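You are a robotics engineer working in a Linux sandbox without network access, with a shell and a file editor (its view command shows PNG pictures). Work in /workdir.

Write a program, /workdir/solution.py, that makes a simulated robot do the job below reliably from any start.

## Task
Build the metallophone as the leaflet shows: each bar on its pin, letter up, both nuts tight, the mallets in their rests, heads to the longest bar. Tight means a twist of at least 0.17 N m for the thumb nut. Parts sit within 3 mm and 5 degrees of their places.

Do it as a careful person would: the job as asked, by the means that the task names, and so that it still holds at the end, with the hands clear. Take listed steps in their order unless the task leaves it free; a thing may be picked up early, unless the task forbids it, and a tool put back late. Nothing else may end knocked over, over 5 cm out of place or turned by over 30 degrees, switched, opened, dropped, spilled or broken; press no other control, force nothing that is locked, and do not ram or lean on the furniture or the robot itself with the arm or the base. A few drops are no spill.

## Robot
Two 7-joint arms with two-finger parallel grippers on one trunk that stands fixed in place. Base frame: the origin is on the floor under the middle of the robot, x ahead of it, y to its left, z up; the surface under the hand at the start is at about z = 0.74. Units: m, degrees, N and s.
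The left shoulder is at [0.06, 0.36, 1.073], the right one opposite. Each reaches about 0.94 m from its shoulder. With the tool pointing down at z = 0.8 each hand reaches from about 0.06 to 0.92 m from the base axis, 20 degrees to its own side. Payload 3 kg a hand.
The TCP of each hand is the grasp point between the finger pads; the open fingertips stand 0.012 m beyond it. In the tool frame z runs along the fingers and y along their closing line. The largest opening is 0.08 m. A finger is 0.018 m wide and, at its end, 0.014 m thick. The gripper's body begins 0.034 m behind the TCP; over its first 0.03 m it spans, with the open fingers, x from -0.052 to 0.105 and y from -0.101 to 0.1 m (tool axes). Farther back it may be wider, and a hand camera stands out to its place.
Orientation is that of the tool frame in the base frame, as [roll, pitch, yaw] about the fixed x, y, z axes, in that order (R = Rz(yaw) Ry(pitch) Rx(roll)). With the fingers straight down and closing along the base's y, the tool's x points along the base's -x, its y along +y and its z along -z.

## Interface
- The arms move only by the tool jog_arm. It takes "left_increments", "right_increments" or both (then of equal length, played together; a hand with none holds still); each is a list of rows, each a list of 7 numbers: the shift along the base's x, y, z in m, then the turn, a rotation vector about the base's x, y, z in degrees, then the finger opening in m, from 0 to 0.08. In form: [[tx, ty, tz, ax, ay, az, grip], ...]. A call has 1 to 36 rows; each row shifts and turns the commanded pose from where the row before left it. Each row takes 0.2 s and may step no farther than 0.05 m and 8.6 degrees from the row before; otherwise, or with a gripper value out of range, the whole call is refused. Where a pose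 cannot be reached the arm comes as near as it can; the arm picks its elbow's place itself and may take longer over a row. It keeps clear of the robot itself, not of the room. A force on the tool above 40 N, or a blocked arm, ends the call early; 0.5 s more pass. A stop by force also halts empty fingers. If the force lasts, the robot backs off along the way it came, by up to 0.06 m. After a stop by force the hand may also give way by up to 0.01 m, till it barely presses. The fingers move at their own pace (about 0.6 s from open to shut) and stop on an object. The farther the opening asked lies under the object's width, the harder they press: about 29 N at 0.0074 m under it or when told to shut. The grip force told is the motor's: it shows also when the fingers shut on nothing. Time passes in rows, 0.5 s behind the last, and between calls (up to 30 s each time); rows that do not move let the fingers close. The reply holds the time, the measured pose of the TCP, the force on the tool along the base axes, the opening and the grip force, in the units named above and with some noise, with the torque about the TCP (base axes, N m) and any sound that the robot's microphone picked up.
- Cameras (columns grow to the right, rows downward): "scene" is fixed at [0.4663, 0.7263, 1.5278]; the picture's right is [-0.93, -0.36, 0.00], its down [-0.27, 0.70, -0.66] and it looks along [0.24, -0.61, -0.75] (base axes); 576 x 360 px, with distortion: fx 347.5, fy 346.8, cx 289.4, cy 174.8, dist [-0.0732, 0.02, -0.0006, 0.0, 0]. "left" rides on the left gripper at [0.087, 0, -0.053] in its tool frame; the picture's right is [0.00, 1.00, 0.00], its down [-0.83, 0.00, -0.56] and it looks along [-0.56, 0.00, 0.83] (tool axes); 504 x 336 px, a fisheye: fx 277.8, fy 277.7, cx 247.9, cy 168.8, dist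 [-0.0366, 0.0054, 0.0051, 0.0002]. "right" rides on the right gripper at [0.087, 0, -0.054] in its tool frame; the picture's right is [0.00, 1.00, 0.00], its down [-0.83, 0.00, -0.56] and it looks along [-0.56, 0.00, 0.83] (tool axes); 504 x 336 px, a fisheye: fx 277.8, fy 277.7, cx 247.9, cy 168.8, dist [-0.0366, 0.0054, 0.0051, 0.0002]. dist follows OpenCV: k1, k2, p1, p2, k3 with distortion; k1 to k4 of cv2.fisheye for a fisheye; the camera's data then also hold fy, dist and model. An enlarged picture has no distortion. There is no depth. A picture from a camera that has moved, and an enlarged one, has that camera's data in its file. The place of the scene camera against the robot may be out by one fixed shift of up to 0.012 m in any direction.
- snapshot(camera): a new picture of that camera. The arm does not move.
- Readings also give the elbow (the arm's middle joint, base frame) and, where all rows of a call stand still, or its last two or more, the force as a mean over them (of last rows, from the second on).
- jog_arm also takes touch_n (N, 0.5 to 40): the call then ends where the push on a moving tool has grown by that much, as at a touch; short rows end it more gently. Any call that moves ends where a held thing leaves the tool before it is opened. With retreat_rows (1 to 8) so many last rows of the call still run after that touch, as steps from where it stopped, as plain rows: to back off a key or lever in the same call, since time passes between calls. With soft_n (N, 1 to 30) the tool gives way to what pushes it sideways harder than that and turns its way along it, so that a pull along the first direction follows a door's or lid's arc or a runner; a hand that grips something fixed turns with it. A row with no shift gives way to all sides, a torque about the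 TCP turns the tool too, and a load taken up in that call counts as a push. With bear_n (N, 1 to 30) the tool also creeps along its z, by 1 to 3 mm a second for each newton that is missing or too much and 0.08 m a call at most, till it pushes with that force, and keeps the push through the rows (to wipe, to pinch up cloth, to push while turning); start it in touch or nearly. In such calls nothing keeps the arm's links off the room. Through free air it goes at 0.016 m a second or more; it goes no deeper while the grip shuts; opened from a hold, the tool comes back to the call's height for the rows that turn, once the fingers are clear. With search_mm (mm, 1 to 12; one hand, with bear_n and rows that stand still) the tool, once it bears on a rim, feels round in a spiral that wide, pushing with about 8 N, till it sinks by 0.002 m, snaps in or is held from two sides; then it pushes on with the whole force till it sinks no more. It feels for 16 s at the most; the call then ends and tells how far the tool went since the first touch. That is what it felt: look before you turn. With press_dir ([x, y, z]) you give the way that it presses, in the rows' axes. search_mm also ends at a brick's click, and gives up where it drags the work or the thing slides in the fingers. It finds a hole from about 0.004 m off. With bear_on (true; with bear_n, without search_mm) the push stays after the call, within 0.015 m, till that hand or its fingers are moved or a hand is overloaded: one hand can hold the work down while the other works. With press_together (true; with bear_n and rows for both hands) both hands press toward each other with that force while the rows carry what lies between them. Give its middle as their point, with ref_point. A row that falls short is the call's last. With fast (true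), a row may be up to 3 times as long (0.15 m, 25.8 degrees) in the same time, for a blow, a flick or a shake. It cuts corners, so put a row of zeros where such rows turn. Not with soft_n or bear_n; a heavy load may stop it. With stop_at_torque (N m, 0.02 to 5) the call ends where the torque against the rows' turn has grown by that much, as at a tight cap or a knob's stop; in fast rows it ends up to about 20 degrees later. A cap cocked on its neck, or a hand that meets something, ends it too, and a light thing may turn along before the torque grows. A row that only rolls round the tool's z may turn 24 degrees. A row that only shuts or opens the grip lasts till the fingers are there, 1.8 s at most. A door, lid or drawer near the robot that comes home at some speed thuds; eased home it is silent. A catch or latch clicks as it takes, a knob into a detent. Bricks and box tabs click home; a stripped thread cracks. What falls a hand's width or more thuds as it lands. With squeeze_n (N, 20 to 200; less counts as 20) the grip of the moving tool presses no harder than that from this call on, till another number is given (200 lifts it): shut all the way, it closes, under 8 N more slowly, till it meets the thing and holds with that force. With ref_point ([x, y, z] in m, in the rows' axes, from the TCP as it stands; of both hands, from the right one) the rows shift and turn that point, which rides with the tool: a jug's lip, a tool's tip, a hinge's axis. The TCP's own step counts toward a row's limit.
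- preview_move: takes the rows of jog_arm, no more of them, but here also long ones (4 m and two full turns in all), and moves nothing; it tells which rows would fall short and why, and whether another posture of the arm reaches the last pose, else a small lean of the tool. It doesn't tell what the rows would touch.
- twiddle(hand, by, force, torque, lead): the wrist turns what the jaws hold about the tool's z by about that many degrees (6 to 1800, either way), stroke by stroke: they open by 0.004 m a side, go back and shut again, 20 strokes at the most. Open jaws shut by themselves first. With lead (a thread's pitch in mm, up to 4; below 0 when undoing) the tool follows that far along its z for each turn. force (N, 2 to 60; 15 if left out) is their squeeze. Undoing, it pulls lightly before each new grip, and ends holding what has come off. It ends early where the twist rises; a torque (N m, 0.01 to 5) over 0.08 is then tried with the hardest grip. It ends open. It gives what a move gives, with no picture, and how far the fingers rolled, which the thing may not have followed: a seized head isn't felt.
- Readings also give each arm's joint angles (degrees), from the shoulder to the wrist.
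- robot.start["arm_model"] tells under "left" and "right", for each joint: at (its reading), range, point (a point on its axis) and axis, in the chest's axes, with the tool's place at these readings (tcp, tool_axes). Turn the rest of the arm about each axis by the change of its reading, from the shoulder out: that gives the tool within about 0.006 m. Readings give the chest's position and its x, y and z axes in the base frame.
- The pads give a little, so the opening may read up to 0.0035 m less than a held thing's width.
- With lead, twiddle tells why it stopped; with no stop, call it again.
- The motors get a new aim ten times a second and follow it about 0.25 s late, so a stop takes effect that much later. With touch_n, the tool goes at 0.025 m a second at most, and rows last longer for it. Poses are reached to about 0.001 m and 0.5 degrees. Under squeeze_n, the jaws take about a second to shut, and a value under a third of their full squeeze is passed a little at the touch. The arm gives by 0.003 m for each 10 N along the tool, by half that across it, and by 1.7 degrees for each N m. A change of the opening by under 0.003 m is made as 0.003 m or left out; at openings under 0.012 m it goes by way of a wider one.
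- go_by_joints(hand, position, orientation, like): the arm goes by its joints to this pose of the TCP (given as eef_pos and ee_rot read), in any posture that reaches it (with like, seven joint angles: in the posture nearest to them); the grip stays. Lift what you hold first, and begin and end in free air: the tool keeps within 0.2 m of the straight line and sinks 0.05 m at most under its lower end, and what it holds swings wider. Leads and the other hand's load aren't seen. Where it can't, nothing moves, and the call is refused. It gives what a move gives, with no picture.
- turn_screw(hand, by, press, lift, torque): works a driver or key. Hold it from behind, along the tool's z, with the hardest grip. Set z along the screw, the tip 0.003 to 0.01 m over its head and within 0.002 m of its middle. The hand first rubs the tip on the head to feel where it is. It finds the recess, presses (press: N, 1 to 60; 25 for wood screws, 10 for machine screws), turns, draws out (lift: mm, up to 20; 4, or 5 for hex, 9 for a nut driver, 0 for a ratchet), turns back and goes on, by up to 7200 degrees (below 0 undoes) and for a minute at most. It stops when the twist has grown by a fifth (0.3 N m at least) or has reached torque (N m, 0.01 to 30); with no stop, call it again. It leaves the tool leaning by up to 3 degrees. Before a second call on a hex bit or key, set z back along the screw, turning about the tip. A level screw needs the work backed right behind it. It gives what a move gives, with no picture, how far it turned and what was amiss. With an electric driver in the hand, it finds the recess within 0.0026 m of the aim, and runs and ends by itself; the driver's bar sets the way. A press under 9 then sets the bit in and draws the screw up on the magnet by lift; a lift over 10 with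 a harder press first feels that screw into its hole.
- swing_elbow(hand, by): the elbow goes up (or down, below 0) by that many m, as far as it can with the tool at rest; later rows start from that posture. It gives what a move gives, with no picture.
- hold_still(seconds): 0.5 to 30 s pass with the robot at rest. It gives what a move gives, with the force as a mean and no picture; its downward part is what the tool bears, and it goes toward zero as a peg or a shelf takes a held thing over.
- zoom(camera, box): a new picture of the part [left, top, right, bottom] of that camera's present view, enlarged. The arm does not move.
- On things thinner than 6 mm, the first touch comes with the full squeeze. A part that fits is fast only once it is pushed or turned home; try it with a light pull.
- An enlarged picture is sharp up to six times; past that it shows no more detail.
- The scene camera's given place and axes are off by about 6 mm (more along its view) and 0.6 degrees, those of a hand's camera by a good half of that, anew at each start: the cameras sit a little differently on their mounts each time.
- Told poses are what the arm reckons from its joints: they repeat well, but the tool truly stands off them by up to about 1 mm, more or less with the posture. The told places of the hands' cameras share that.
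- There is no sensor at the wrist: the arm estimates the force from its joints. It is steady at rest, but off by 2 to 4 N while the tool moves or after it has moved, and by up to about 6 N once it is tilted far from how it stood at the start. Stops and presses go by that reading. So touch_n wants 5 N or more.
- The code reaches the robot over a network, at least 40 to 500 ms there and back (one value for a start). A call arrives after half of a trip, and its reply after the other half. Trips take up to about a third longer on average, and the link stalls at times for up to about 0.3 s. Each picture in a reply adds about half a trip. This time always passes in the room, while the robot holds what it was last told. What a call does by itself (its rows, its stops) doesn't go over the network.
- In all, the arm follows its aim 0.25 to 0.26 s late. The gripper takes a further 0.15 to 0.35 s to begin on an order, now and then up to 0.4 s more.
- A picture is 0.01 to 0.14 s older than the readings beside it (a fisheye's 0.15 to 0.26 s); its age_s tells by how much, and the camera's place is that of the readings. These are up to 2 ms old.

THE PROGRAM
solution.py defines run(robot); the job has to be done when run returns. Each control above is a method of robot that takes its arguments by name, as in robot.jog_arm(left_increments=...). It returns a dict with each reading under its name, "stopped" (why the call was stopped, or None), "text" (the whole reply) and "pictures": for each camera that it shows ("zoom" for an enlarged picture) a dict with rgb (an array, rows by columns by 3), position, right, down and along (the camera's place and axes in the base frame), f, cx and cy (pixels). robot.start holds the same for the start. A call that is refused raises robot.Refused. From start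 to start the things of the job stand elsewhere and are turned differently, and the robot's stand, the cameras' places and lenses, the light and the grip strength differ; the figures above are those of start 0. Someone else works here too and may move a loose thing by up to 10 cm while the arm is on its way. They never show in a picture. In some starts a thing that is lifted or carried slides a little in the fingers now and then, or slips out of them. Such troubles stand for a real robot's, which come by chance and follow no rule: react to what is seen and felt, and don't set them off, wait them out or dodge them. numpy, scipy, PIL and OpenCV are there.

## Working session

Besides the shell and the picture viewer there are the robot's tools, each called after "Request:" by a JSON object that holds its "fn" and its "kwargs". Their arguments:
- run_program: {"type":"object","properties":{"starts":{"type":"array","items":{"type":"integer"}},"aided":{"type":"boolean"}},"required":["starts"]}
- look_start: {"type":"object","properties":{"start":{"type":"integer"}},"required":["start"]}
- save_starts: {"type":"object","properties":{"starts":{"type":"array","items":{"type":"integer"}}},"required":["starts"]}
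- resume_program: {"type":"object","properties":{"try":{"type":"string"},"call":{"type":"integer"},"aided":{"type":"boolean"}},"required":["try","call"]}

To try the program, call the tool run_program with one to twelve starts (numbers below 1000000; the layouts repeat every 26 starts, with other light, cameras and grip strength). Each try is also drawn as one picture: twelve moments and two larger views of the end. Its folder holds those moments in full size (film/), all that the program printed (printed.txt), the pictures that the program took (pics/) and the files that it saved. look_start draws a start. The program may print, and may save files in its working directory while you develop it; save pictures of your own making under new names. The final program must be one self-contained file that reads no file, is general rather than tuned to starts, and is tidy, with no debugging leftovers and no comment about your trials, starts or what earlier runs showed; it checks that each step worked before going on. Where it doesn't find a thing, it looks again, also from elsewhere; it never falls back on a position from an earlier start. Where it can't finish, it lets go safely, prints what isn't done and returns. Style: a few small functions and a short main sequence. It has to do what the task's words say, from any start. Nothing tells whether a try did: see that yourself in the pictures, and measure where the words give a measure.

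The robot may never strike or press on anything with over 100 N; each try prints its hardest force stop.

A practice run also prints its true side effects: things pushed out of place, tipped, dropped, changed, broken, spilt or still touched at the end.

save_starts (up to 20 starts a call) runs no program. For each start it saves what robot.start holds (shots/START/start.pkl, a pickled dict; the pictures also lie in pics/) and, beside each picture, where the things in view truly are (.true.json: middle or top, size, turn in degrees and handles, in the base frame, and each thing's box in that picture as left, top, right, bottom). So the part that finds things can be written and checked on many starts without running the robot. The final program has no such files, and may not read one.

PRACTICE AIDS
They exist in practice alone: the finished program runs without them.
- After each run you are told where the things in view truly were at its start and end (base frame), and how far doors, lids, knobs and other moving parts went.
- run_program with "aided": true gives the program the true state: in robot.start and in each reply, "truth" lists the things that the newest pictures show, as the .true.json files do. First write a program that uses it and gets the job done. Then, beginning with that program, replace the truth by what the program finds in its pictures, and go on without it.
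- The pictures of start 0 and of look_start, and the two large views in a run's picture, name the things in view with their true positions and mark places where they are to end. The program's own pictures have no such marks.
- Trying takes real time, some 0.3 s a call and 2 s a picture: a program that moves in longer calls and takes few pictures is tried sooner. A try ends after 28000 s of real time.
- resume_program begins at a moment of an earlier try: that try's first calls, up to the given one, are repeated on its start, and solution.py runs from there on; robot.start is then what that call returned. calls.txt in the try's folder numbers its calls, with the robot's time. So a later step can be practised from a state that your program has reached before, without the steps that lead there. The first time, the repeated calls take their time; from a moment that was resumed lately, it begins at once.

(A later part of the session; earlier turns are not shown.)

```bash
cd /workdir && ls && wc -l src/*.py && cat final.sh mk.sh && cat src/g_job.py
```

```text
cal0.py
cal1.py
cal2.py
calt.py
col0.py
dev.py
dims.py
dims2.py
ed.py
exp.sh
final.sh
last.sh
lib0.py
lost.py
lost.sh
mk.sh
mont.py
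pics
probe.py
refit.py
res.sh
runs
seg.py
shots
show.py
solution.py
src
start0
stats.py
summ.sh
t1.py
t_asm.py
t_choose.py
t_edges.py
t_find.py
t_fit.py
t_frame.py
t_mal.py
t_plan.py
t_rec.py
t_search.py
t_stud.py
t_sup.py
tmp
truth.py
vis0.py
wide.py
   80 src/a_geom.py
  106 src/b_model.py
  127 src/c_parts.py
  215 src/d_view.py
  160 src/e_arm.py
  291 src/f_find.py
  507 src/g_job.py
   74 src/z_dev.py
 1560 total
cd /workdir; cat src/[a-y]_*.py | grep -v '#dev$' > solution.py; python3 -m pyflakes solution.py 2>/dev/null; python3 -c "import ast;ast.parse(open('solution.py').read())"
cd /workdir; cat src/[a-z]_*.py > solution.py; python3 -m pyflakes solution.py 2>/dev/null; python3 -c "import ast;ast.parse(open('solution.py').read())"


# ---------------------------------------------------------------- choosing a grasp

PLAY = 0.0055   # how much wider than a part the fingers come down, and open to let go
LONG = ("rail", "strip")    # these go over both studs
DROPS = dict(nut=0.0058, mallet=0.004)  # how far over its seat a nut's thread takes, and a rest's notch takes over


def crowding(T, opening, boxes):
    """How many points of a hand at T lie inside the boxes."""
    points = []
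    for box, half in hand_boxes(T, opening):
        grid = np.meshgrid(*[np.linspace(-h, h, 2 + int(h / 0.004)) for h in half[:2]], [-half[2], 0.003 - half[2], 0])
        points.append(apply(box, np.stack(grid, -1).reshape(-1, 3)))
    points = np.vstack(points)
    return sum(np.all(np.abs(apply(inv(box), points)) < half, 1).sum() for box, half in boxes
               if np.linalg.norm(box[:3, 3] - T[:3, 3]) < np.linalg.norm(half) + 0.15)


def lowest_release(part, T, boxes):
    """How far over T the hand has to stay for its fingers to clear the boxes, shut and open."""
    for drop in np.linspace(0.013, 0, 27):
        if any(crowding(raised(T, drop - 0.001), part.width + more, boxes) for more in (0, PLAY)):
            break
    return drop


def roll_of(part):
    """How far a long part is rolled about its length, where that is too far for the hand to follow."""
    roll = np.degrees(np.arctan2(part.pose[2, 1], part.pose[2, 2]))
    return roll if abs(roll) > 12 and part.kind != "nut" else 0


def stance(part):
    """The pose that the fingers go by; that of a rolled part is level across, at the height of its lower edge."""
    roll = roll_of(part)
    T = part.pose @ part.middle @ pose(roll=-roll) @ inv(part.middle)
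    return settled(raised(T, -part.width / 2 * abs(np.sin(np.radians(roll)))))


def grasps(part):
    """Ways to hold the part, as (cost, the hand's pose in the part's axes)."""
    line = pose_mm(0, WALL_Y, yaw=WALL_YAW) if part.kind == "frame" else np.eye(4)
    turns, leans = (part.turns, (0,)) if part.kind == "nut" else ((0, 180), (0, 12, 22, 30, -12, -22))
    for (i, x), (j, tips), turn, lean in product(enumerate(part.holds), enumerate(part.tips), turns, leans):
        z = tips + 12 * np.cos(np.radians(lean)) + 7 * abs(np.sin(np.radians(lean)))
        cost = 14 * i + (abs(x) - part.holds[0]) ** 2 / 60 + 50 * j + max(lean, -1.5 * lean)
        cost += 60 * (part.kind in ("bar", "mallet") and turn != 0)     # the camera is to see the hole, or the head
        yield cost, line @ pose_mm(x, 0, z, yaw=turn, pitch=-lean)


def sameness(A, B):
    """How nearly two poses of a hand put its fingers in the same places (0 to 1)."""
    return max(1 / (1 + np.sum((gap(A @ pose(yaw=turn), B) / spread(8, 30)) ** 2)) for turn in (0, 180))


def choose(bench, part, goals, failed=()):
    """The best (arm, grasp, goal) among the goals (cost, pose); hand poses that have failed come last."""
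    here, options = stance(part), []
    for arm, (cost, grasp) in product(bench.arms, grasps(part)):
        start = here @ grasp
        if arm.reaches(start) and arm.reaches(raised(start, 0.06)):
            cost += 100 * sum(sameness(start, T) for T in failed)
            cost += 30 * abs(start[1, 1]) * (part.kind == "nut")        # along a tray there is more room than across it
            for extra, goal in goals:
                if arm.reaches(goal @ grasp):
                    (a, wrist_a), (b, wrist_b) = arm.heading(start), arm.heading(goal @ grasp)
                    options.append((cost + extra + abs(a - b) / 20 + max(wrist_a, wrist_b) / 50, arm, grasp, goal))
    if not options:
        raise Unfinished(f"the {part.name} is out of reach")
    floor = np.clip(here[2, 3] - 0.004 * (part.kind == "mallet"), TABLE - 0.002, TABLE + 0.0055)
    boxes = bench.solids(but=part) + bench.surroundings + [(pose((0.8, 0, floor - 0.5)), np.array([1, 1, 0.5]))]
    best = (np.inf,)
    for cost, arm, grasp, goal in sorted(options, key=lambda option: option[0]):
        if cost >= best[0]:
            break
        hits = (crowding(here @ grasp, part.width + PLAY, boxes + part.model.solids(here))
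                + crowding(raised(goal @ grasp, 0.0125), part.width, boxes))
        best = min(best, (cost + 150 * np.log1p(hits), arm, grasp, goal), key=lambda option: option[0])
    log("choose", part.name, round(best[0]), best[1].side, best[2], best[3], best[1].joints)  #dev
    return best[1:]


# ---------------------------------------------------------------- handling a part

def focus(part, T, hand):
    """Where to look closely: at the part, between the fingers and the camera."""
    return T[:3, 3] if part.kind == "nut" else apply(hand, (0.04, 0, hand[:3, 2] @ (T - hand)[:3, 3]))


def pick(bench, arm, part, grasp):
    """Looks at the part while coming down and grips it; gives its pose in the hand."""
    views = look_over(bench, arm, part, part.sights, 0.08)
    bench.use(arm)
    expected = part.pose
    stages = (0.07, WIDE, (6, 20), arm.travel), (0.028, part.width + 0.03, (2, 6), arm.feel)
    for height, arm.opening, reaches, go in stages:
        hand = stance(part) @ grasp
        if not go(raised(hand, height)):
            raise Mishap("the hand didn't get there")
        latest = arm.look(focus(part, part.pose, hand), 0.12)
        views += latest
        if not (measure(bench, part, views, reaches, more=other_ways(part))
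                and support(part.model, part.pose, latest, bench.solids(but=part)) > part.sure - 0.1):
            raise Mishap("it isn't where it was", part)
        if np.degrees(np.linalg.norm(gap(expected, part.pose)[3:])) > 12:
            raise Mishap("it lies otherwise than it seemed")
    if part.kind == "bar": log("letter", part.name, np.array([lettering(part, T, v) for v in views for T in (part.pose, part.pose @ pose(yaw=180))]))  #dev
    hand = stance(part) @ grasp
    arm.grip(part.width + PLAY)
    arm.feel(hand, 0.005)
    if arm.at[2, 3] > hand[2, 3] + 0.001:
        log("blocked", (gap(hand, arm.at) / spread(1, 1)).round(1), arm.force)  #dev
        if (inv(stance(part)) @ arm.at)[2, 3] > (part.tips[-1] + 14) * MM:
            raise Mishap("the fingers met something", part)
        arm.move(raised(hand, arm.at[2, 3] + 0.001 - hand[2, 3]))
    arm.grip(0)
    log("gripped", arm.width, inv(arm.at) @ part.pose, (gap(hand, arm.at) / spread(1, 1)).round(1), arm.force)  #dev
    if not on_edge(arm, part):
        check_grip(arm, part)
    held, planned = inv(arm.at) @ stance(part), inv(grasp)
    return pose((held - planned)[:3, 3] * (1, 0, 1)) @ planned


def holds(arm, part):
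    return abs(arm.width - part.width) < 0.004


def on_edge(arm, part):
    """Whether the fingers have stood a flat part on its edge."""
    return part.kind in ("bar", "strip") and abs(arm.width - 2 * part.middle[2, 3]) < 0.0015


def check_grip(arm, part):
    if not holds(arm, part):
        raise Mishap("it isn't in the fingers", part)


def check_hold(bench, arm, part, held):
    """Looks at the held part; gives its pose in the hand and the pictures."""
    check_grip(arm, part)
    part.pose = arm.at @ held
    views = arm.look(focus(part, part.pose, arm.at), 0.12)
    if not measure(bench, part, views, (2, 6, 14), HELD):
        raise Mishap("it has moved in the fingers", part)
    log("held", inv(arm.at) @ part.pose)  #dev
    return inv(arm.at) @ part.pose, views


def anchor(bench, part, views):
    """The frame's pose as far as this part goes: bars go by the pin rail, and nuts by their stud."""
    if not measure(bench, bench.frame, views):
        raise Mishap("the frame isn't where it was", bench.frame)
    frame, rail = bench.frame.pose, bench.rail
    if part.kind == "bar" and measure(bench, rail, views, [1.4], [CLOSE]):
        return rail.pose @ inv(rail.seat)
    if part.kind == "nut":
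        return find_stud(bench, part, views) @ inv(part.seat)
    return frame


def miss(part, goal):
    """How far off, sideways, the part would come down where it matters."""
    xs = (-STUD_X, STUD_X) if part.kind in LONG else dict(mallet=(-50, 85), nut=(0,), bar=(0, 35))[part.kind]
    points = np.outer(xs, (MM, 0, 0))
    return np.linalg.norm((apply(part.pose, points) - apply(goal, points))[:, :2], axis=1).max()


def comes_free(arm):
    """Lifts a nut and moves it to both sides; tells whether what lies beside it stays behind."""
    spots = np.dstack([*np.mgrid[16:46, -25:26], np.full((30, 51), -12)]) * MM

    def hues(view, hand):
        return view.read(view.tints[..., 0] - view.tints[..., 1], apply(hand, spots))

    start, lifted, changes = arm.at, raised(arm.aim, 0.022), []
    before = hues(arm.look()[0], start)
    arm.move(lifted, 0.01)
    for aside in (-9, 9):
        arm.move(lifted @ pose_mm(0, aside), 0.01)
        view = arm.look()[0]
        changes.append([np.abs(hues(view, hand) - before).mean() for hand in (start, arm.at)])
    on_table, at_hand = np.mean(changes, 0)
    log("comes_free", np.array([on_table, at_hand]) * 100)  #dev
    return on_table < max(at_hand, 0.16)


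def carry(arm, part, goal):
    start = arm.aim
    if part.kind != "nut":
        arm.move(raised(start, 0.02), 0.01)
    elif not comes_free(arm):
        set_down(arm, part, start)
        raise Unfinished("a thumb nut is stuck fast to its tray")
    check_grip(arm, part)
    if not arm.travel(goal):
        raise Mishap("the hand didn't get there", part)


def line_up(bench, arm, part, held, place):
    """Brings the held part over its seat by eye; gives its pose in the hand and the seat's pose."""
    for attempt in range(5):
        held, views = check_hold(bench, arm, part, held)
        goal = anchor(bench, part, views) @ place
        log("align", round(miss(part, goal) * 1000, 2), (gap(goal, part.pose) / spread(1, 1)).round(2))  #dev
        if attempt and miss(part, goal) < (0.6 + 0.15 * attempt) * MM:
            break
        if attempt:
            arm.move(raised(arm.aim, 0.006))
        arm.move(raised(goal @ inv(held), part.hover))
    return held, goal


def insert(bench, arm, part, held, place):
    """Lowers the held part onto its seat, or as near over it as the fingers can go.

    The eye is least sure along its line of sight, so further attempts aim a little nearer and farther.
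    """
    for attempt, nearer in enumerate((0, 1.3, -1.3, 0)):
        held, goal = line_up(bench, arm, part, held, place)
        hand = goal @ inv(held) @ pose_mm(nearer)
        arm.move(raised(hand, part.hover))
        drop = max(DROPS.get(part.kind, 0), lowest_release(part, hand, bench.solids(but=part)))
        if part.kind in LONG:
            arm.stir(raised(hand, 0.07 - place[2, 3]), (2 + 0.7 * attempt) * MM)
        if part.kind not in LONG or arm.at[2, 3] < hand[2, 3] + 0.073 - place[2, 3]:
            arm.feel(raised(hand, drop))
        after, _ = check_hold(bench, arm, part, held)
        log("lowered", round(drop * 1000, 1), (gap(goal, part.pose) / spread(1, 1)).round(2), arm.force)  #dev
        if part.pose[2, 3] < goal[2, 3] + drop + 0.003 and tilt_of(inv(held) @ after) < 3:
            return
        held = after
        arm.move(raised(hand, part.hover + 0.012), 0.005)
    raise Mishap("it won't go onto its seat", part)


def set_down(arm, part, hand):
    """Lowers the held part till it stands, with the hand at about this pose."""
    arm.travel(raised(hand, 0.035))
    arm.feel(hand)
    let_go(arm, part)


def lay_down(bench, arm, part, held, goal):
    """Sets the held part down at the goal on the frame, with the fingertips just clear."""
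    hand = goal @ inv(check_hold(bench, arm, part, held)[0])
    set_down(arm, part, raised(hand, lowest_release(part, hand, bench.solids(but=part))))


def rest_for(bench, arm, part, held):
    """The part's rest, the way round that suits the wrist."""
    goals = [bench.frame.pose @ part.rest @ pose(yaw=turn) for turn in (0, 180)]
    return min(goals, key=lambda T: arm.heading(T @ inv(held))[1])


def tip_flat(bench, arm, part, held):
    """Stands a part that is held aslant or on edge on its rest, and pushes it over with a finger."""
    part.pose = rest_for(bench, arm, part, held)
    hand, standing = part.pose @ inv(held), on_edge(arm, part)
    arm.move(raised(arm.aim, 0.02), 0.01)
    arm.travel(raised(hand, 0.035))
    arm.feel(raised(hand, lowest_release(part, hand, bench.solids(but=part))))
    if standing:
        arm.grip(part.width + PLAY)
        arm.move(raised(hand, held[2, 3] + 0.012 + 0.7 * part.width), 0.01)
        arm.feel(arm.aim @ pose((0, 0.85 * part.width, 0)))
    let_go(arm, part)
    locate(bench, arm, part)


def let_go(arm, part):
    arm.grip(part.width + PLAY)
    arm.move(raised(arm.aim, 0.035), 0.01)


def hand_over(bench, giver, part, held):
    """Passes the part face to face to the other hand, which so holds it the other way up; gives hand and hold."""
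    taker = bench.arms[1 - bench.arms.index(giver)]
    taker.unwind()
    carry(giver, part, pose((0.62, 0, TABLE + 0.21), 180, roll=90 * giver.sign))
    grasp = inv(check_hold(bench, giver, part, held)[0])
    turned = part.pose @ part.middle @ pose(roll=180) @ inv(part.middle)
    beside = grasp[0, 3] - np.copysign(0.027, grasp[0, 3]) if part.kind == "bar" else 0
    across = 90 * taker.sign * (part.kind == "nut")
    hand = turned @ pose((beside, 0, (part.tips[0] + 12) * MM), across - yaw_of(grasp))
    taker.opening = part.width + 0.02
    if taker.move(hand @ pose_mm(z=70)) and taker.feel(hand, 0.005):
        taker.grip(0)
    log("handed", taker.width, taker.at, taker.force, giver.force, taker.joints)  #dev
    keeps, leaves = (taker, giver) if holds(taker, part) else (giver, taker)
    leaves.grip(part.width + 0.02)
    leaves.move(leaves.aim @ pose_mm(z=70), 0.01)
    leaves.park()
    return keeps, inv(keeps.at) @ (turned if keeps is taker else part.pose)


def in_place(bench, part):
    """Whether the part lies on its seat (on a pin or stud, any miss is a gross one); if so it goes with the frame."""
    seat = bench.frame.pose @ part.seat
    part.pose = min((part.pose @ pose(yaw=turn) for turn in part.turns), key=lambda T: np.linalg.norm(gap(seat, T)[3:]))
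    off = gap(seat, part.pose) / spread(1, 1)
    log("offset", part.name, off.round(2))  #dev
    angle = np.abs(off[3:5] if part.kind == "nut" else off[4:]).max()
    aside, above = dict(mallet=(1.8, 3), nut=(5, 8), strip=(5, 6)).get(part.kind, (5, 4))
    part.seated = np.hypot(*off[:2]) < aside and -7 < off[2] < above and angle < 4
    return part.seated


def recover(bench, arm, part, origin, mishap):
    """Puts back what the hand still holds, and looks for what has gone astray."""
    log("MISHAP", part.name, mishap)  #dev
    if arm.opening == 0 and arm.width > 0.003:
        part.pose = origin[0]
        arm.move(raised(arm.aim, 0.02), 0.01)
        set_down(arm, part, origin[1])
    else:
        if arm.opening == 0:
            part.pose = pose(arm.at[:3, 3])
        arm.move(raised(arm.aim, 0.04), 0.01)
    if mishap.lost:
        locate(bench, arm, mishap.lost)


# ---------------------------------------------------------------- the job

def bring_frame_near(bench):
    """Sets the frame between the trays, studs to the back, where both hands reach it."""
    frame = bench.frame
    if frame.pose is None:
        locate(bench, bench.arms[0], frame)
    ys = np.array([p.pose[1, 3] for p in bench.bars if p.pose is not None])
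    goal = pose((0.68, (ys[ys > frame.pose[1, 3]].min() + ys[ys < frame.pose[1, 3]].max()) / 2, TABLE), -90)
    failed = []
    for _ in range(8):
        if np.linalg.norm(gap(goal, frame.pose) / spread(12, 4)) < 1:
            return
        arm, grasp, _ = choose(bench, frame, [(0, goal)], failed)
        origin = frame.pose, frame.pose @ grasp
        try:
            held = pick(bench, arm, frame, grasp)
        except Mishap as mishap:
            failed.append(origin[1])
            recover(bench, arm, frame, origin, mishap)
            continue
        hand = goal @ inv(held)
        if arm.move(raised(arm.aim, 0.032), 0.01) and holds(arm, frame):    # if it slips, it is set down where it is
            arm.move(raised(hand, 0.032), 0.02)
        log("frame carried", arm.width)  #dev
        arm.move(raised(arm.aim, hand[2, 3] - arm.aim[2, 3]), 0.004, touch_n=16)
        frame.pose = arm.at @ held
        let_go(arm, frame)
        inspect(bench, arm, frame)
    raise Unfinished("the frame can't be brought within reach")


def turn_over(bench, part, failed):
    """Lays a part that is face down on its rest, the other way up."""
    arm, grasp, _ = choose(bench, part, [(0, stance(part))], failed)
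    origin = part.pose, stance(part) @ grasp
    try:
        held = pick(bench, arm, part, grasp)
        origin = part.pose, arm.at
        arm, held = hand_over(bench, arm, part, held)
        goal = rest_for(bench, arm, part, held)
        origin = goal, goal @ inv(held)
        if not arm.travel(raised(origin[1], 0.035)):
            raise Mishap("the hand didn't get there", part)
        lay_down(bench, arm, part, held, goal)
        part.pose = goal
    except Mishap as mishap:
        failed.append(origin[1])
        recover(bench, arm, part, origin, mishap)


def goals_of(bench, part):
    """Where the part may go next, as (cost, pose): to its seat, or to its rest to change hands or to be laid flat."""
    seat, rest = bench.frame.pose @ part.seat, bench.frame.pose @ part.rest
    if roll_of(part):
        return [(0, rest @ pose(yaw=turn)) for turn in (0, 180)]
    places = [(0, seat)] if np.linalg.norm((rest - part.pose)[:2, 3]) <= 0.03 else [(0, seat), (45, rest)]
    return [(cost, T @ pose(yaw=turn)) for cost, T in places for turn in part.turns]


def install(bench, part):
    """Brings a part onto its seat, face up.

    Nothing stops a mallet lengthwise, so a hand that has missed that way aims off by as much the next time.
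    """
    failed, aim_off = [], dict.fromkeys(bench.arms, 0.0)
    for _ in range(10):
        if part.pose is None:
            locate(bench, bench.arms[0], part)
        if not (part.face_up or roll_of(part)):
            part.face_up = shows_face(bench, part)
        if not (part.face_up or roll_of(part)):
            turn_over(bench, part, failed)
            continue
        arm, grasp, goal = choose(bench, part, goals_of(bench, part), failed)
        place, origin = inv(bench.frame.pose) @ goal, (part.pose, stance(part) @ grasp)
        try:
            held = pick(bench, arm, part, grasp)
            origin = part.pose, arm.at
            if roll_of(part) or on_edge(arm, part):
                tip_flat(bench, arm, part, held)
                continue
            if np.allclose(place[:3, 3], part.seat[:3, 3]):
                carry(arm, part, raised(goal @ inv(held), part.hover + (0.04 if part.kind in LONG else 0.014)))
                insert(bench, arm, part, held, place @ pose((aim_off[arm], 0, 0)))
                if part.kind == "nut":
                    arm.twiddle(900)
                let_go(arm, part)
            else:
                carry(arm, part, raised(goal @ inv(held), 0.035))
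                lay_down(bench, arm, part, held, goal)
            part.pose = bench.frame.pose @ place
            inspect(bench, arm, part)
            if in_place(bench, part):
                return
            if part.kind == "mallet":
                aim_off[arm] -= 0.7 * np.clip(gap(bench.frame.pose @ part.seat, part.pose)[0], -3 * MM, 3 * MM)
        except Mishap as mishap:
            failed.append(origin[1])
            recover(bench, arm, part, origin, mishap)
    raise Unfinished(f"the {part.name} isn't in its place")


def stands_twist(arm, nut):
    """Turns the nut on in the hardest grip, till the twist shows it tight or its corners force the fingers apart."""
    arm.grip(nut.width + PLAY)
    idle = np.mean([arm.turn(-1) for _ in range(8)])
    arm.grip(0)
    twists, widths = [0.0] * 4, []
    for _ in range(24):
        twists.append(arm.turn(-2) - idle)
        widths.append(arm.width)
        if np.mean(twists[-4:]) > TWIST or arm.width > min(widths) + 0.0007:
            log("idle", round(idle, 2))  #dev
            log("twists", np.array(twists[4:]), [round(w * 1000, 1) for w in widths])  #dev
            return True
    log("twists NOT", np.array(twists[4:]), [round(w * 1000, 1) for w in widths])  #dev
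    return False


def tighten(bench, nut):
    """Runs a nut down onto the strip; one that doesn't look quite down has to stand the twist twice."""
    stood = 0
    for _ in range(6):
        arm = min(bench.arms, key=lambda a: np.linalg.norm(a.shoulder - nut.pose[:3, 3]))
        bench.use(arm).opening = nut.width + 2 * PLAY
        hand = pose((*nut.pose[:2, 3], (bench.frame.pose @ nut.seat)[2, 3] + 0.018), arm.easy_yaw(nut.pose) + 20)
        arm.travel(raised(hand, 0.02))
        arm.feel(hand)
        if not arm.twiddle(1080):
            arm.move(raised(hand, -0.002))
            arm.twiddle(900)
        arm.move(raised(hand, -0.002))
        stood = stood + 1 if stands_twist(arm, nut) else 0
        let_go(arm, nut)
        inspect(bench, arm, nut)
        if not in_place(bench, nut):
            install(bench, nut)
        elif stood > (gap(bench.frame.pose @ nut.seat, nut.pose)[2] > 0.002):
            return
    raise Unfinished("a thumb nut isn't tight")


def fit_all(bench, parts):
    """Installs the parts in their order, and looks them over again, as one may have upset another."""
    for _ in range(3):
        for part in parts:
            if not part.seated:
                install(bench, part)
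        for part in parts[:-1]:
            inspect(bench, bench.arms[0], part)
            in_place(bench, part)
        if all(part.seated for part in parts):
            return
    raise Unfinished("parts keep coming out of place")


def clear_hands(bench):
    for arm in bench.arms:
        if arm.opening == 0:
            arm.feel(raised(arm.aim, TABLE + 0.012 - arm.aim[2, 3]))
            arm.grip(arm.width + PLAY)
            arm.move(raised(arm.aim, 0.035), 0.01)
        arm.park()


def run(robot):
    bench = Bench(robot)
    try:
        survey(bench)
        bring_frame_near(bench)
        install(bench, bench.rail)
        fit_all(bench, bench.bars)
        install(bench, bench.strip)
        for nut in bench.nuts:
            install(bench, nut)
            tighten(bench, nut)
        fit_all(bench, bench.mallets)
        print("The metallophone is built.")
    except (Unfinished, robot.Refused) as reason:
        loose = ", ".join(part.name for part in bench.parts if not part.seated)
        print(f"Not done: {reason}. Not in place: {loose or 'nothing'}.")
    clear_hands(bench)
```

```bash
cd /workdir && cat src/a_geom.py src/b_model.py src/c_parts.py
```

```text
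"""Builds the metallophone as its leaflet shows, with the two hand cameras as the only sensors of place.

Every part is an edge model that is fitted to pictures. A part's own axes are: x along it (toward
a bar's hole or a mallet's head), z up, origin in the middle of its underside. Poses are 4 x 4
matrices in the base frame, in metres; the drawings of the parts are in millimetres.
"""
from contextlib import suppress
from itertools import product

import cv2
import numpy as np
from scipy.spatial.transform import Rotation

MM = 1e-3
TABLE = 0.74
UP = np.array([0.0, 0.0, 1.0])


# ---------------------------------------------------------------- poses

def pose(at=(0, 0, 0), yaw=0.0, pitch=0.0, roll=0.0):
    T = np.eye(4)
    T[:3, :3] = Rotation.from_euler("xyz", [roll, pitch, yaw], degrees=True).as_matrix()
    T[:3, 3] = at
    return T


def pose_mm(x=0.0, y=0.0, z=0.0, **turn):
    return pose(np.array([x, y, z]) * MM, **turn)


def twist(step):
    """The pose of a shift and a rotation vector (m, rad)."""
    T = pose(step[:3])
    T[:3, :3] = Rotation.from_rotvec(step[3:]).as_matrix()
    return T


def gap(A, B):
    """The shift and rotation vector that lead from A to B, in A's axes."""
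    D = inv(A) @ B
    return np.r_[D[:3, 3], Rotation.from_matrix(D[:3, :3]).as_rotvec()]


def inv(T):
    return np.linalg.inv(T)


def apply(T, points):
    return np.asarray(points) @ T[:3, :3].T + T[:3, 3]


def raised(T, dz):
    return pose((0, 0, dz)) @ T


def yaw_of(T):
    return np.degrees(np.arctan2(T[1, 0], T[0, 0]))


def tilt_of(T):
    return np.degrees(np.arccos(np.clip(T[2, 2], -1, 1)))


def settled(T):
    """The pose made level, unless it truly leans."""
    return pose(T[:3, 3], yaw_of(T)) if tilt_of(T) < 4 else T


def wrap(angle):
    return (angle + 180) % 360 - 180


def unit(v):
    return v / (np.linalg.norm(v, axis=-1, keepdims=True) + 1e-12)


def spread(mm, degrees):
    """Standard deviations of a pose: three shifts, three turns."""
    return np.r_[np.broadcast_to(mm, 3) * MM, np.radians(np.broadcast_to(degrees, 3))]


# ---------------------------------------------------------------- drawings of the parts

class Model:
    """A part as points along its edges, boxes that make up its bulk, and patches of its paint.

    An edge row holds: place, tangent, radius (of a round body's outline), the normals of the face
    that the edge bounds and of the face beyond it. `paint` tells the colour inside each edge.
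    """

    def __init__(self):
        self.rows, self.paint, self.boxes, self.patches = np.zeros((0, 13)), np.zeros(0, object), [], []

    def add(self, paint, place, tangent, radius=0.0, face=(0, 0, 0), beyond=(0, 0, 0)):
        place = np.atleast_2d(place) * MM
        columns = [np.broadcast_to(v, (len(place), n)) for v, n in
                   ((unit(np.asarray(tangent, float)), 3), (radius * MM, 1), (face, 3), (beyond, 3))]
        self.rows = np.vstack([self.rows, np.hstack([place] + columns)])
        self.paint = np.r_[self.paint, [paint] * len(place)]

    def line(self, paint, a, b, step, **more):
        a, b = np.asarray(a, float), np.asarray(b, float)
        n = max(4, round(np.linalg.norm(b - a) / step))
        self.add(paint, a + np.outer((np.arange(n) + 0.5) / n, b - a), b - a, **more)

    def solid(self, middle, size, yaw=0.0):
        self.boxes.append((pose_mm(*middle, yaw=yaw), np.array(size) * MM / 2))

    def box(self, paint, middle, size, yaw=0.0, step=4.0, flat=False):
        """A box; with `flat`, only the rim of its top."""
        self.solid(middle, size, yaw)
        axes = pose(yaw=yaw)[:3, :3].T
        sides = [(s * axes[i], size[i] / 2, i) for i in range(3) for s in (1, -1)]
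        for face, depth, i in sides[4:5] if flat else sides:
            for beyond, width, j in sides:
                if i != j:
                    centre = middle + face * depth + beyond * width
                    half = np.cross(face, beyond) * size[3 - i - j] / 2
                    self.line(paint, centre - half, centre + half, step, face=face, beyond=-face if flat else beyond)

    def circle(self, paint, middle, radius, count=16, rim=None):
        """A level circle: a hole, or the "top" or "foot" rim of a cylinder."""
        turn = (np.arange(count) + 0.5) * 2 * np.pi / count
        out = np.c_[np.cos(turn), np.sin(turn), 0 * turn]
        face, beyond = {None: (UP, -UP), "top": (UP, out), "foot": (out, -UP)}[rim]
        self.add(paint, middle + radius * out, np.cross(UP, out), face=face, beyond=beyond)

    def rod(self, paint, a, b, radius, step):
        self.line(paint, a, b, step, radius=radius)
        self.line(paint, b, a, step, radius=radius)

    def post(self, paint, x, y, foot, shoulder, tip, radius):
        """An upright cylinder with a tapered tip."""
        self.rod(paint, (x, y, foot), (x, y, shoulder), radius, 2.0)
        self.circle(paint, (x, y, foot), radius, 12, "foot")
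        self.solid((x, y, (foot + tip) / 2), (1.4 * radius, 1.4 * radius, tip - foot))

    def ball(self, paint, middle, radius, count=32):
        turn = np.arange(count) * 2 * np.pi / count
        self.add(paint, np.tile(middle, (count, 1)), np.c_[np.cos(turn), np.sin(turn), 0 * turn], radius)
        self.solid(middle, [1.4 * radius] * 3)

    def patch(self, paint, middle, size, weight=1.0, yaw=0.0, margin=4.0):
        """A level patch to search for: for each of its four sides, spots just inside and just outside."""
        inner, outer = np.maximum(np.array(size) / 2 - margin, 1.5), np.array(size) / 2 + margin
        long, short = np.linspace(-1, 1, 3 + int(size[0] ** 0.5 / 2)) * inner[0], np.array([-1, 0, 1]) * inner[1]
        sides = ([[[(x, s * edge[1], 0) for x in long] for edge in (inner, outer)] for s in (-1, 1)]
                 + [[[(s * edge[0], y, 0) for y in short] for edge in (inner, outer)] for s in (-1, 1)])
        T = pose_mm(*middle, yaw=yaw)
        self.patches.append((paint, T[2, 3], weight, [apply(T, np.array(side) * MM) for side in sides]))

    def solids(self, T):
        return [(T @ box, half) for box, half in self.boxes]

    def join(self, other, T):
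        """Takes in another model that stands at T."""
        rows = other.rows.copy()
        for i in (0, 3, 7, 10):
            rows[:, i:i + 3] = rows[:, i:i + 3] @ T[:3, :3].T + T[:3, 3] * (i == 0)
        self.rows, self.paint = np.vstack([self.rows, rows]), np.r_[self.paint, other.paint]
        self.boxes += other.solids(T)

    def edges(self, T, view, hiders=()):
        """The edge points that show in the view: place, outward direction, paint, and whether on the outline."""
        R, eye = T[:3, :3].T, view.eye
        place, tangent = apply(T, self.rows[:, :3]), self.rows[:, 3:6] @ R
        sight = unit(place - eye)
        out = unit(np.cross(sight, tangent))
        place = place + out * self.rows[:, 6:7]
        shows = view.shows(place, 6) & (np.sum(self.rows[:, 7:10] @ R * sight, 1) <= 0)
        outline = np.sum(self.rows[:, 10:13] @ R * sight, 1) >= 0
        for boxes, margin in ((view.hand, 2.0), (self.solids(T), -0.3), (hiders, 1.0)):
            shows[shows] = ~hidden(place[shows], eye, boxes, margin * MM)
        return place[shows], out[shows], self.paint[shows], outline[shows]


def hidden(points, eye, boxes, margin):
    """Whether the line from `eye` to each point runs through one of the boxes."""
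    hit = np.zeros(len(points), bool)
    for T, half in boxes:
        start, ray = (eye - T[:3, 3]) @ T[:3, :3], (points - eye) @ T[:3, :3] + 1e-12
        a, b = (-half - margin - start) / ray, (half + margin - start) / ray
        enter, leave = np.minimum(a, b).max(1), np.maximum(a, b).min(1)
        hit |= (enter < leave) & (enter < 1) & (leave > 0)
    return hit


BARS = dict(red=150.0, orange=141.4, yellow=134.2, green=130.0, teal=122.6, blue=116.0, purple=109.0, white=106.0)
HOLE = 0.276                    # a bar's hole lies this share of its length from its middle
PITCH, STUD_X, STUD_Y = 38.0, 170.0, 72.0
WALL_Y, WALL_SLOPE = 1.3, 0.091  # the frame's slanting front wall
WALL_YAW = np.degrees(np.arctan(WALL_SLOPE))


def draw_frame():
    """x runs from the longest bar's end to the shortest's, y toward the studs."""
    m = Model()
    m.box("wood", (0, 0, 5), (370, 220, 10), step=8)
    m.box("wood", (0, STUD_Y, 22), (370, 22, 24), step=8)
    m.box("wood", (0, WALL_Y, 27.5), (370, 14, 35), WALL_YAW, step=12, flat=True)
    m.box("felt", (0, WALL_Y, 46.5), (321.3, 10, 3), WALL_YAW, flat=True)
    for x in np.arange(-4, 5) * PITCH:
        m.post("black", x, WALL_Y + WALL_SLOPE * x, 48, 56, 60, 3.9)
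    for end in (-1, 1):
        m.solid((end * 179, 35 + end * 8, 25), (12, 70 - end * 16, 30))
        m.solid((end * STUD_X, STUD_Y, 61.5), (4.2, 4.2, 55))
        m.rod("steel", (end * STUD_X, STUD_Y, 50), (end * STUD_X, STUD_Y, 87), 3.0, 2.0)
    for x in (-85, 50):
        m.box("wood", (x, -80, 17), (10, 58.8, 14), step=6)
        for y, width in ((-104.6, 5.5), (-80, 16.7), (-55.4, 5.5)):
            m.box("wood", (x, y, 28), (10, width, 8), flat=True)
    m.patch("wood", (0, 0, 15), (370, 220), 0.5, margin=14)
    m.patch("felt", (0, WALL_Y, 48), (321, 10), 0.5, WALL_YAW)
    return m


def draw_rail():
    m = Model()
    m.box("wood", (0, 0, 5.4), (312, 18, 10.8))
    m.box("felt", (0, 0, 12.4), (312, 12, 3.2), flat=True)
    for end in (-1, 1):
        m.box("wood", (end * STUD_X, 0, 16.5), (28, 18, 33))
        m.circle("black", (end * STUD_X, 0, 33), 3.75)
        m.patch("wood", (end * STUD_X, 0, 28), (28, 18), 0.2)
    for x in (np.arange(8) - 3.5) * PITCH:
        m.post("black", x, 0, 14, 26, 29.5, 2.0)
    m.patch("felt", (0, 0, 14), (312, 12), 0.6)
    return m


def draw_strip():
    m = Model()
    m.box("walnut", (0, 0, 5), (368, 18, 10))
    for end in (-1, 1):
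        m.circle("black", (end * STUD_X, 0, 10), 3.75)
    m.patch("walnut", (0, 0, 10), (368, 18))
    return m


def draw_bar(colour):
    m, length = Model(), BARS[colour]
    m.box(colour, (0, 0, 3), (length, 25, 6), step=3)
    m.circle("hole", (HOLE * length, 0, 6), 3.13)
    m.patch(colour, (0, 0, 6), (length, 25), margin=3.5)
    return m


def draw_nut(collar_up=False):
    """A twelve-sided disc on a collar, which shows only if it is on top."""
    m = Model()
    m.circle("brass", (0, 0, 13), 12.3, 36, "top")
    m.circle("brass", (0, 0, 3.9), 12.3, 36, "foot")
    m.circle("hole", (0, 0, 13 + 3.9 * collar_up), 3.2)
    m.solid((0, 0, 8.45), (17, 17, 9.1))
    m.patch("brass", (0, 0, 10), (20, 20), margin=5)
    return m


def draw_mallet():
    """The origin lies on the shaft's axis."""
    m = Model()
    m.rod("birch", (-115, 0, 0), (92, 0, 0), 4.0, 4.0)
    m.line("birch", (-115, 2, 3.7), (-115, -2, 3.7), 1.0)
    m.solid((-11.5, 0, 0), (207, 5.6, 5.6))
    m.ball("red", (104, 0, 0), 11.0)
    m.patch("red", (104, 0, 0), (19, 19), 0.6, margin=5)
    m.patch("birch", (-11, 0, 0), (208, 8), 0.4)
    return m


def draw_stud():
    m = Model()
    m.rod("steel", (0, 0, 1), (0, 0, 9.5), 3.05, 1.0)
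    m.circle("steel", (0, 0, 0), 3.05, 16, "foot")
    m.circle("steel", (0, 0, 12), 2.0, 16, "top")
    return m


class Part:
    """A part: how it is held, where it belongs on the frame, and where it was last seen.

    Lengths are in mm. The fingertips go down to one of the heights `tips` at one of the places `holds`
    along it, the best first. It is lined up `hover` over its seat. `rest` is a place on the frame that
    both hands reach, `sights` are places along it that want a close look, `turns` leave it looking the same.
    """

    def __init__(self, name, model, width, tips, holds, seat=None, rest=None, hover=0, sights=(), turns=(0,)):
        self.name, self.model, self.width, self.tips, self.holds = name, model, width * MM, tips, holds
        self.seat, self.rest, self.hover, self.sights, self.turns = seat, rest, hover * MM, sights, turns
        self.kind, self.pose, self.seated, self.face_up = name.split()[-1], None, False, True
        self.middle = model.boxes[0][0]
        self.sure = 0.4 if self.kind in ("frame", "strip") else 0.5     # the least support of a true fit


def list_parts():
    """In the leaflet's order."""
    on_rests, ends = pose_mm(0, -80, 32), (-STUD_X, STUD_X)
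    parts = [Part("pin rail", draw_rail(), 18, (-6, 0.5), (19, -19, 57, -57, 95, -95), pose_mm(0, STUD_Y, 34),
                  on_rests, 61, turns=(0, 180))]
    for i, (colour, length) in enumerate(BARS.items()):
        seat = pose_mm((i - 3.5) * PITCH, STUD_Y - HOLE * length, 48, yaw=90)
        parts.append(Part(colour + " bar", draw_bar(colour), 25, (-1, 1.5, 2.8), (0, -12, 12, -25, 25, -42, 42), seat,
                          pose_mm(125, -78, 10, yaw=90), 20))
    parts.append(Part("keeper strip", draw_strip(), 18, (-6, 0.5, 4), (0, -30, 30, -60, 60), pose_mm(0, STUD_Y, 67),
                      on_rests, 28, ends, (0, 180)))
    for x in ends:
        parts.append(Part("thumb nut", draw_nut(), 24.5, (3.2, 8.5), (0,), pose_mm(x, STUD_Y, 77),
                          pose_mm(120, -65, 10), 22, turns=range(0, 360, 30)))
    for y in (-65, -95):
        seat = pose_mm(0, y, 28, yaw=180)
        parts.append(Part("mallet", draw_mallet(), 8, (-10, -3.5), (30, 10, -10, -25, 55), seat, seat, 14, (104,)))
    return parts
```

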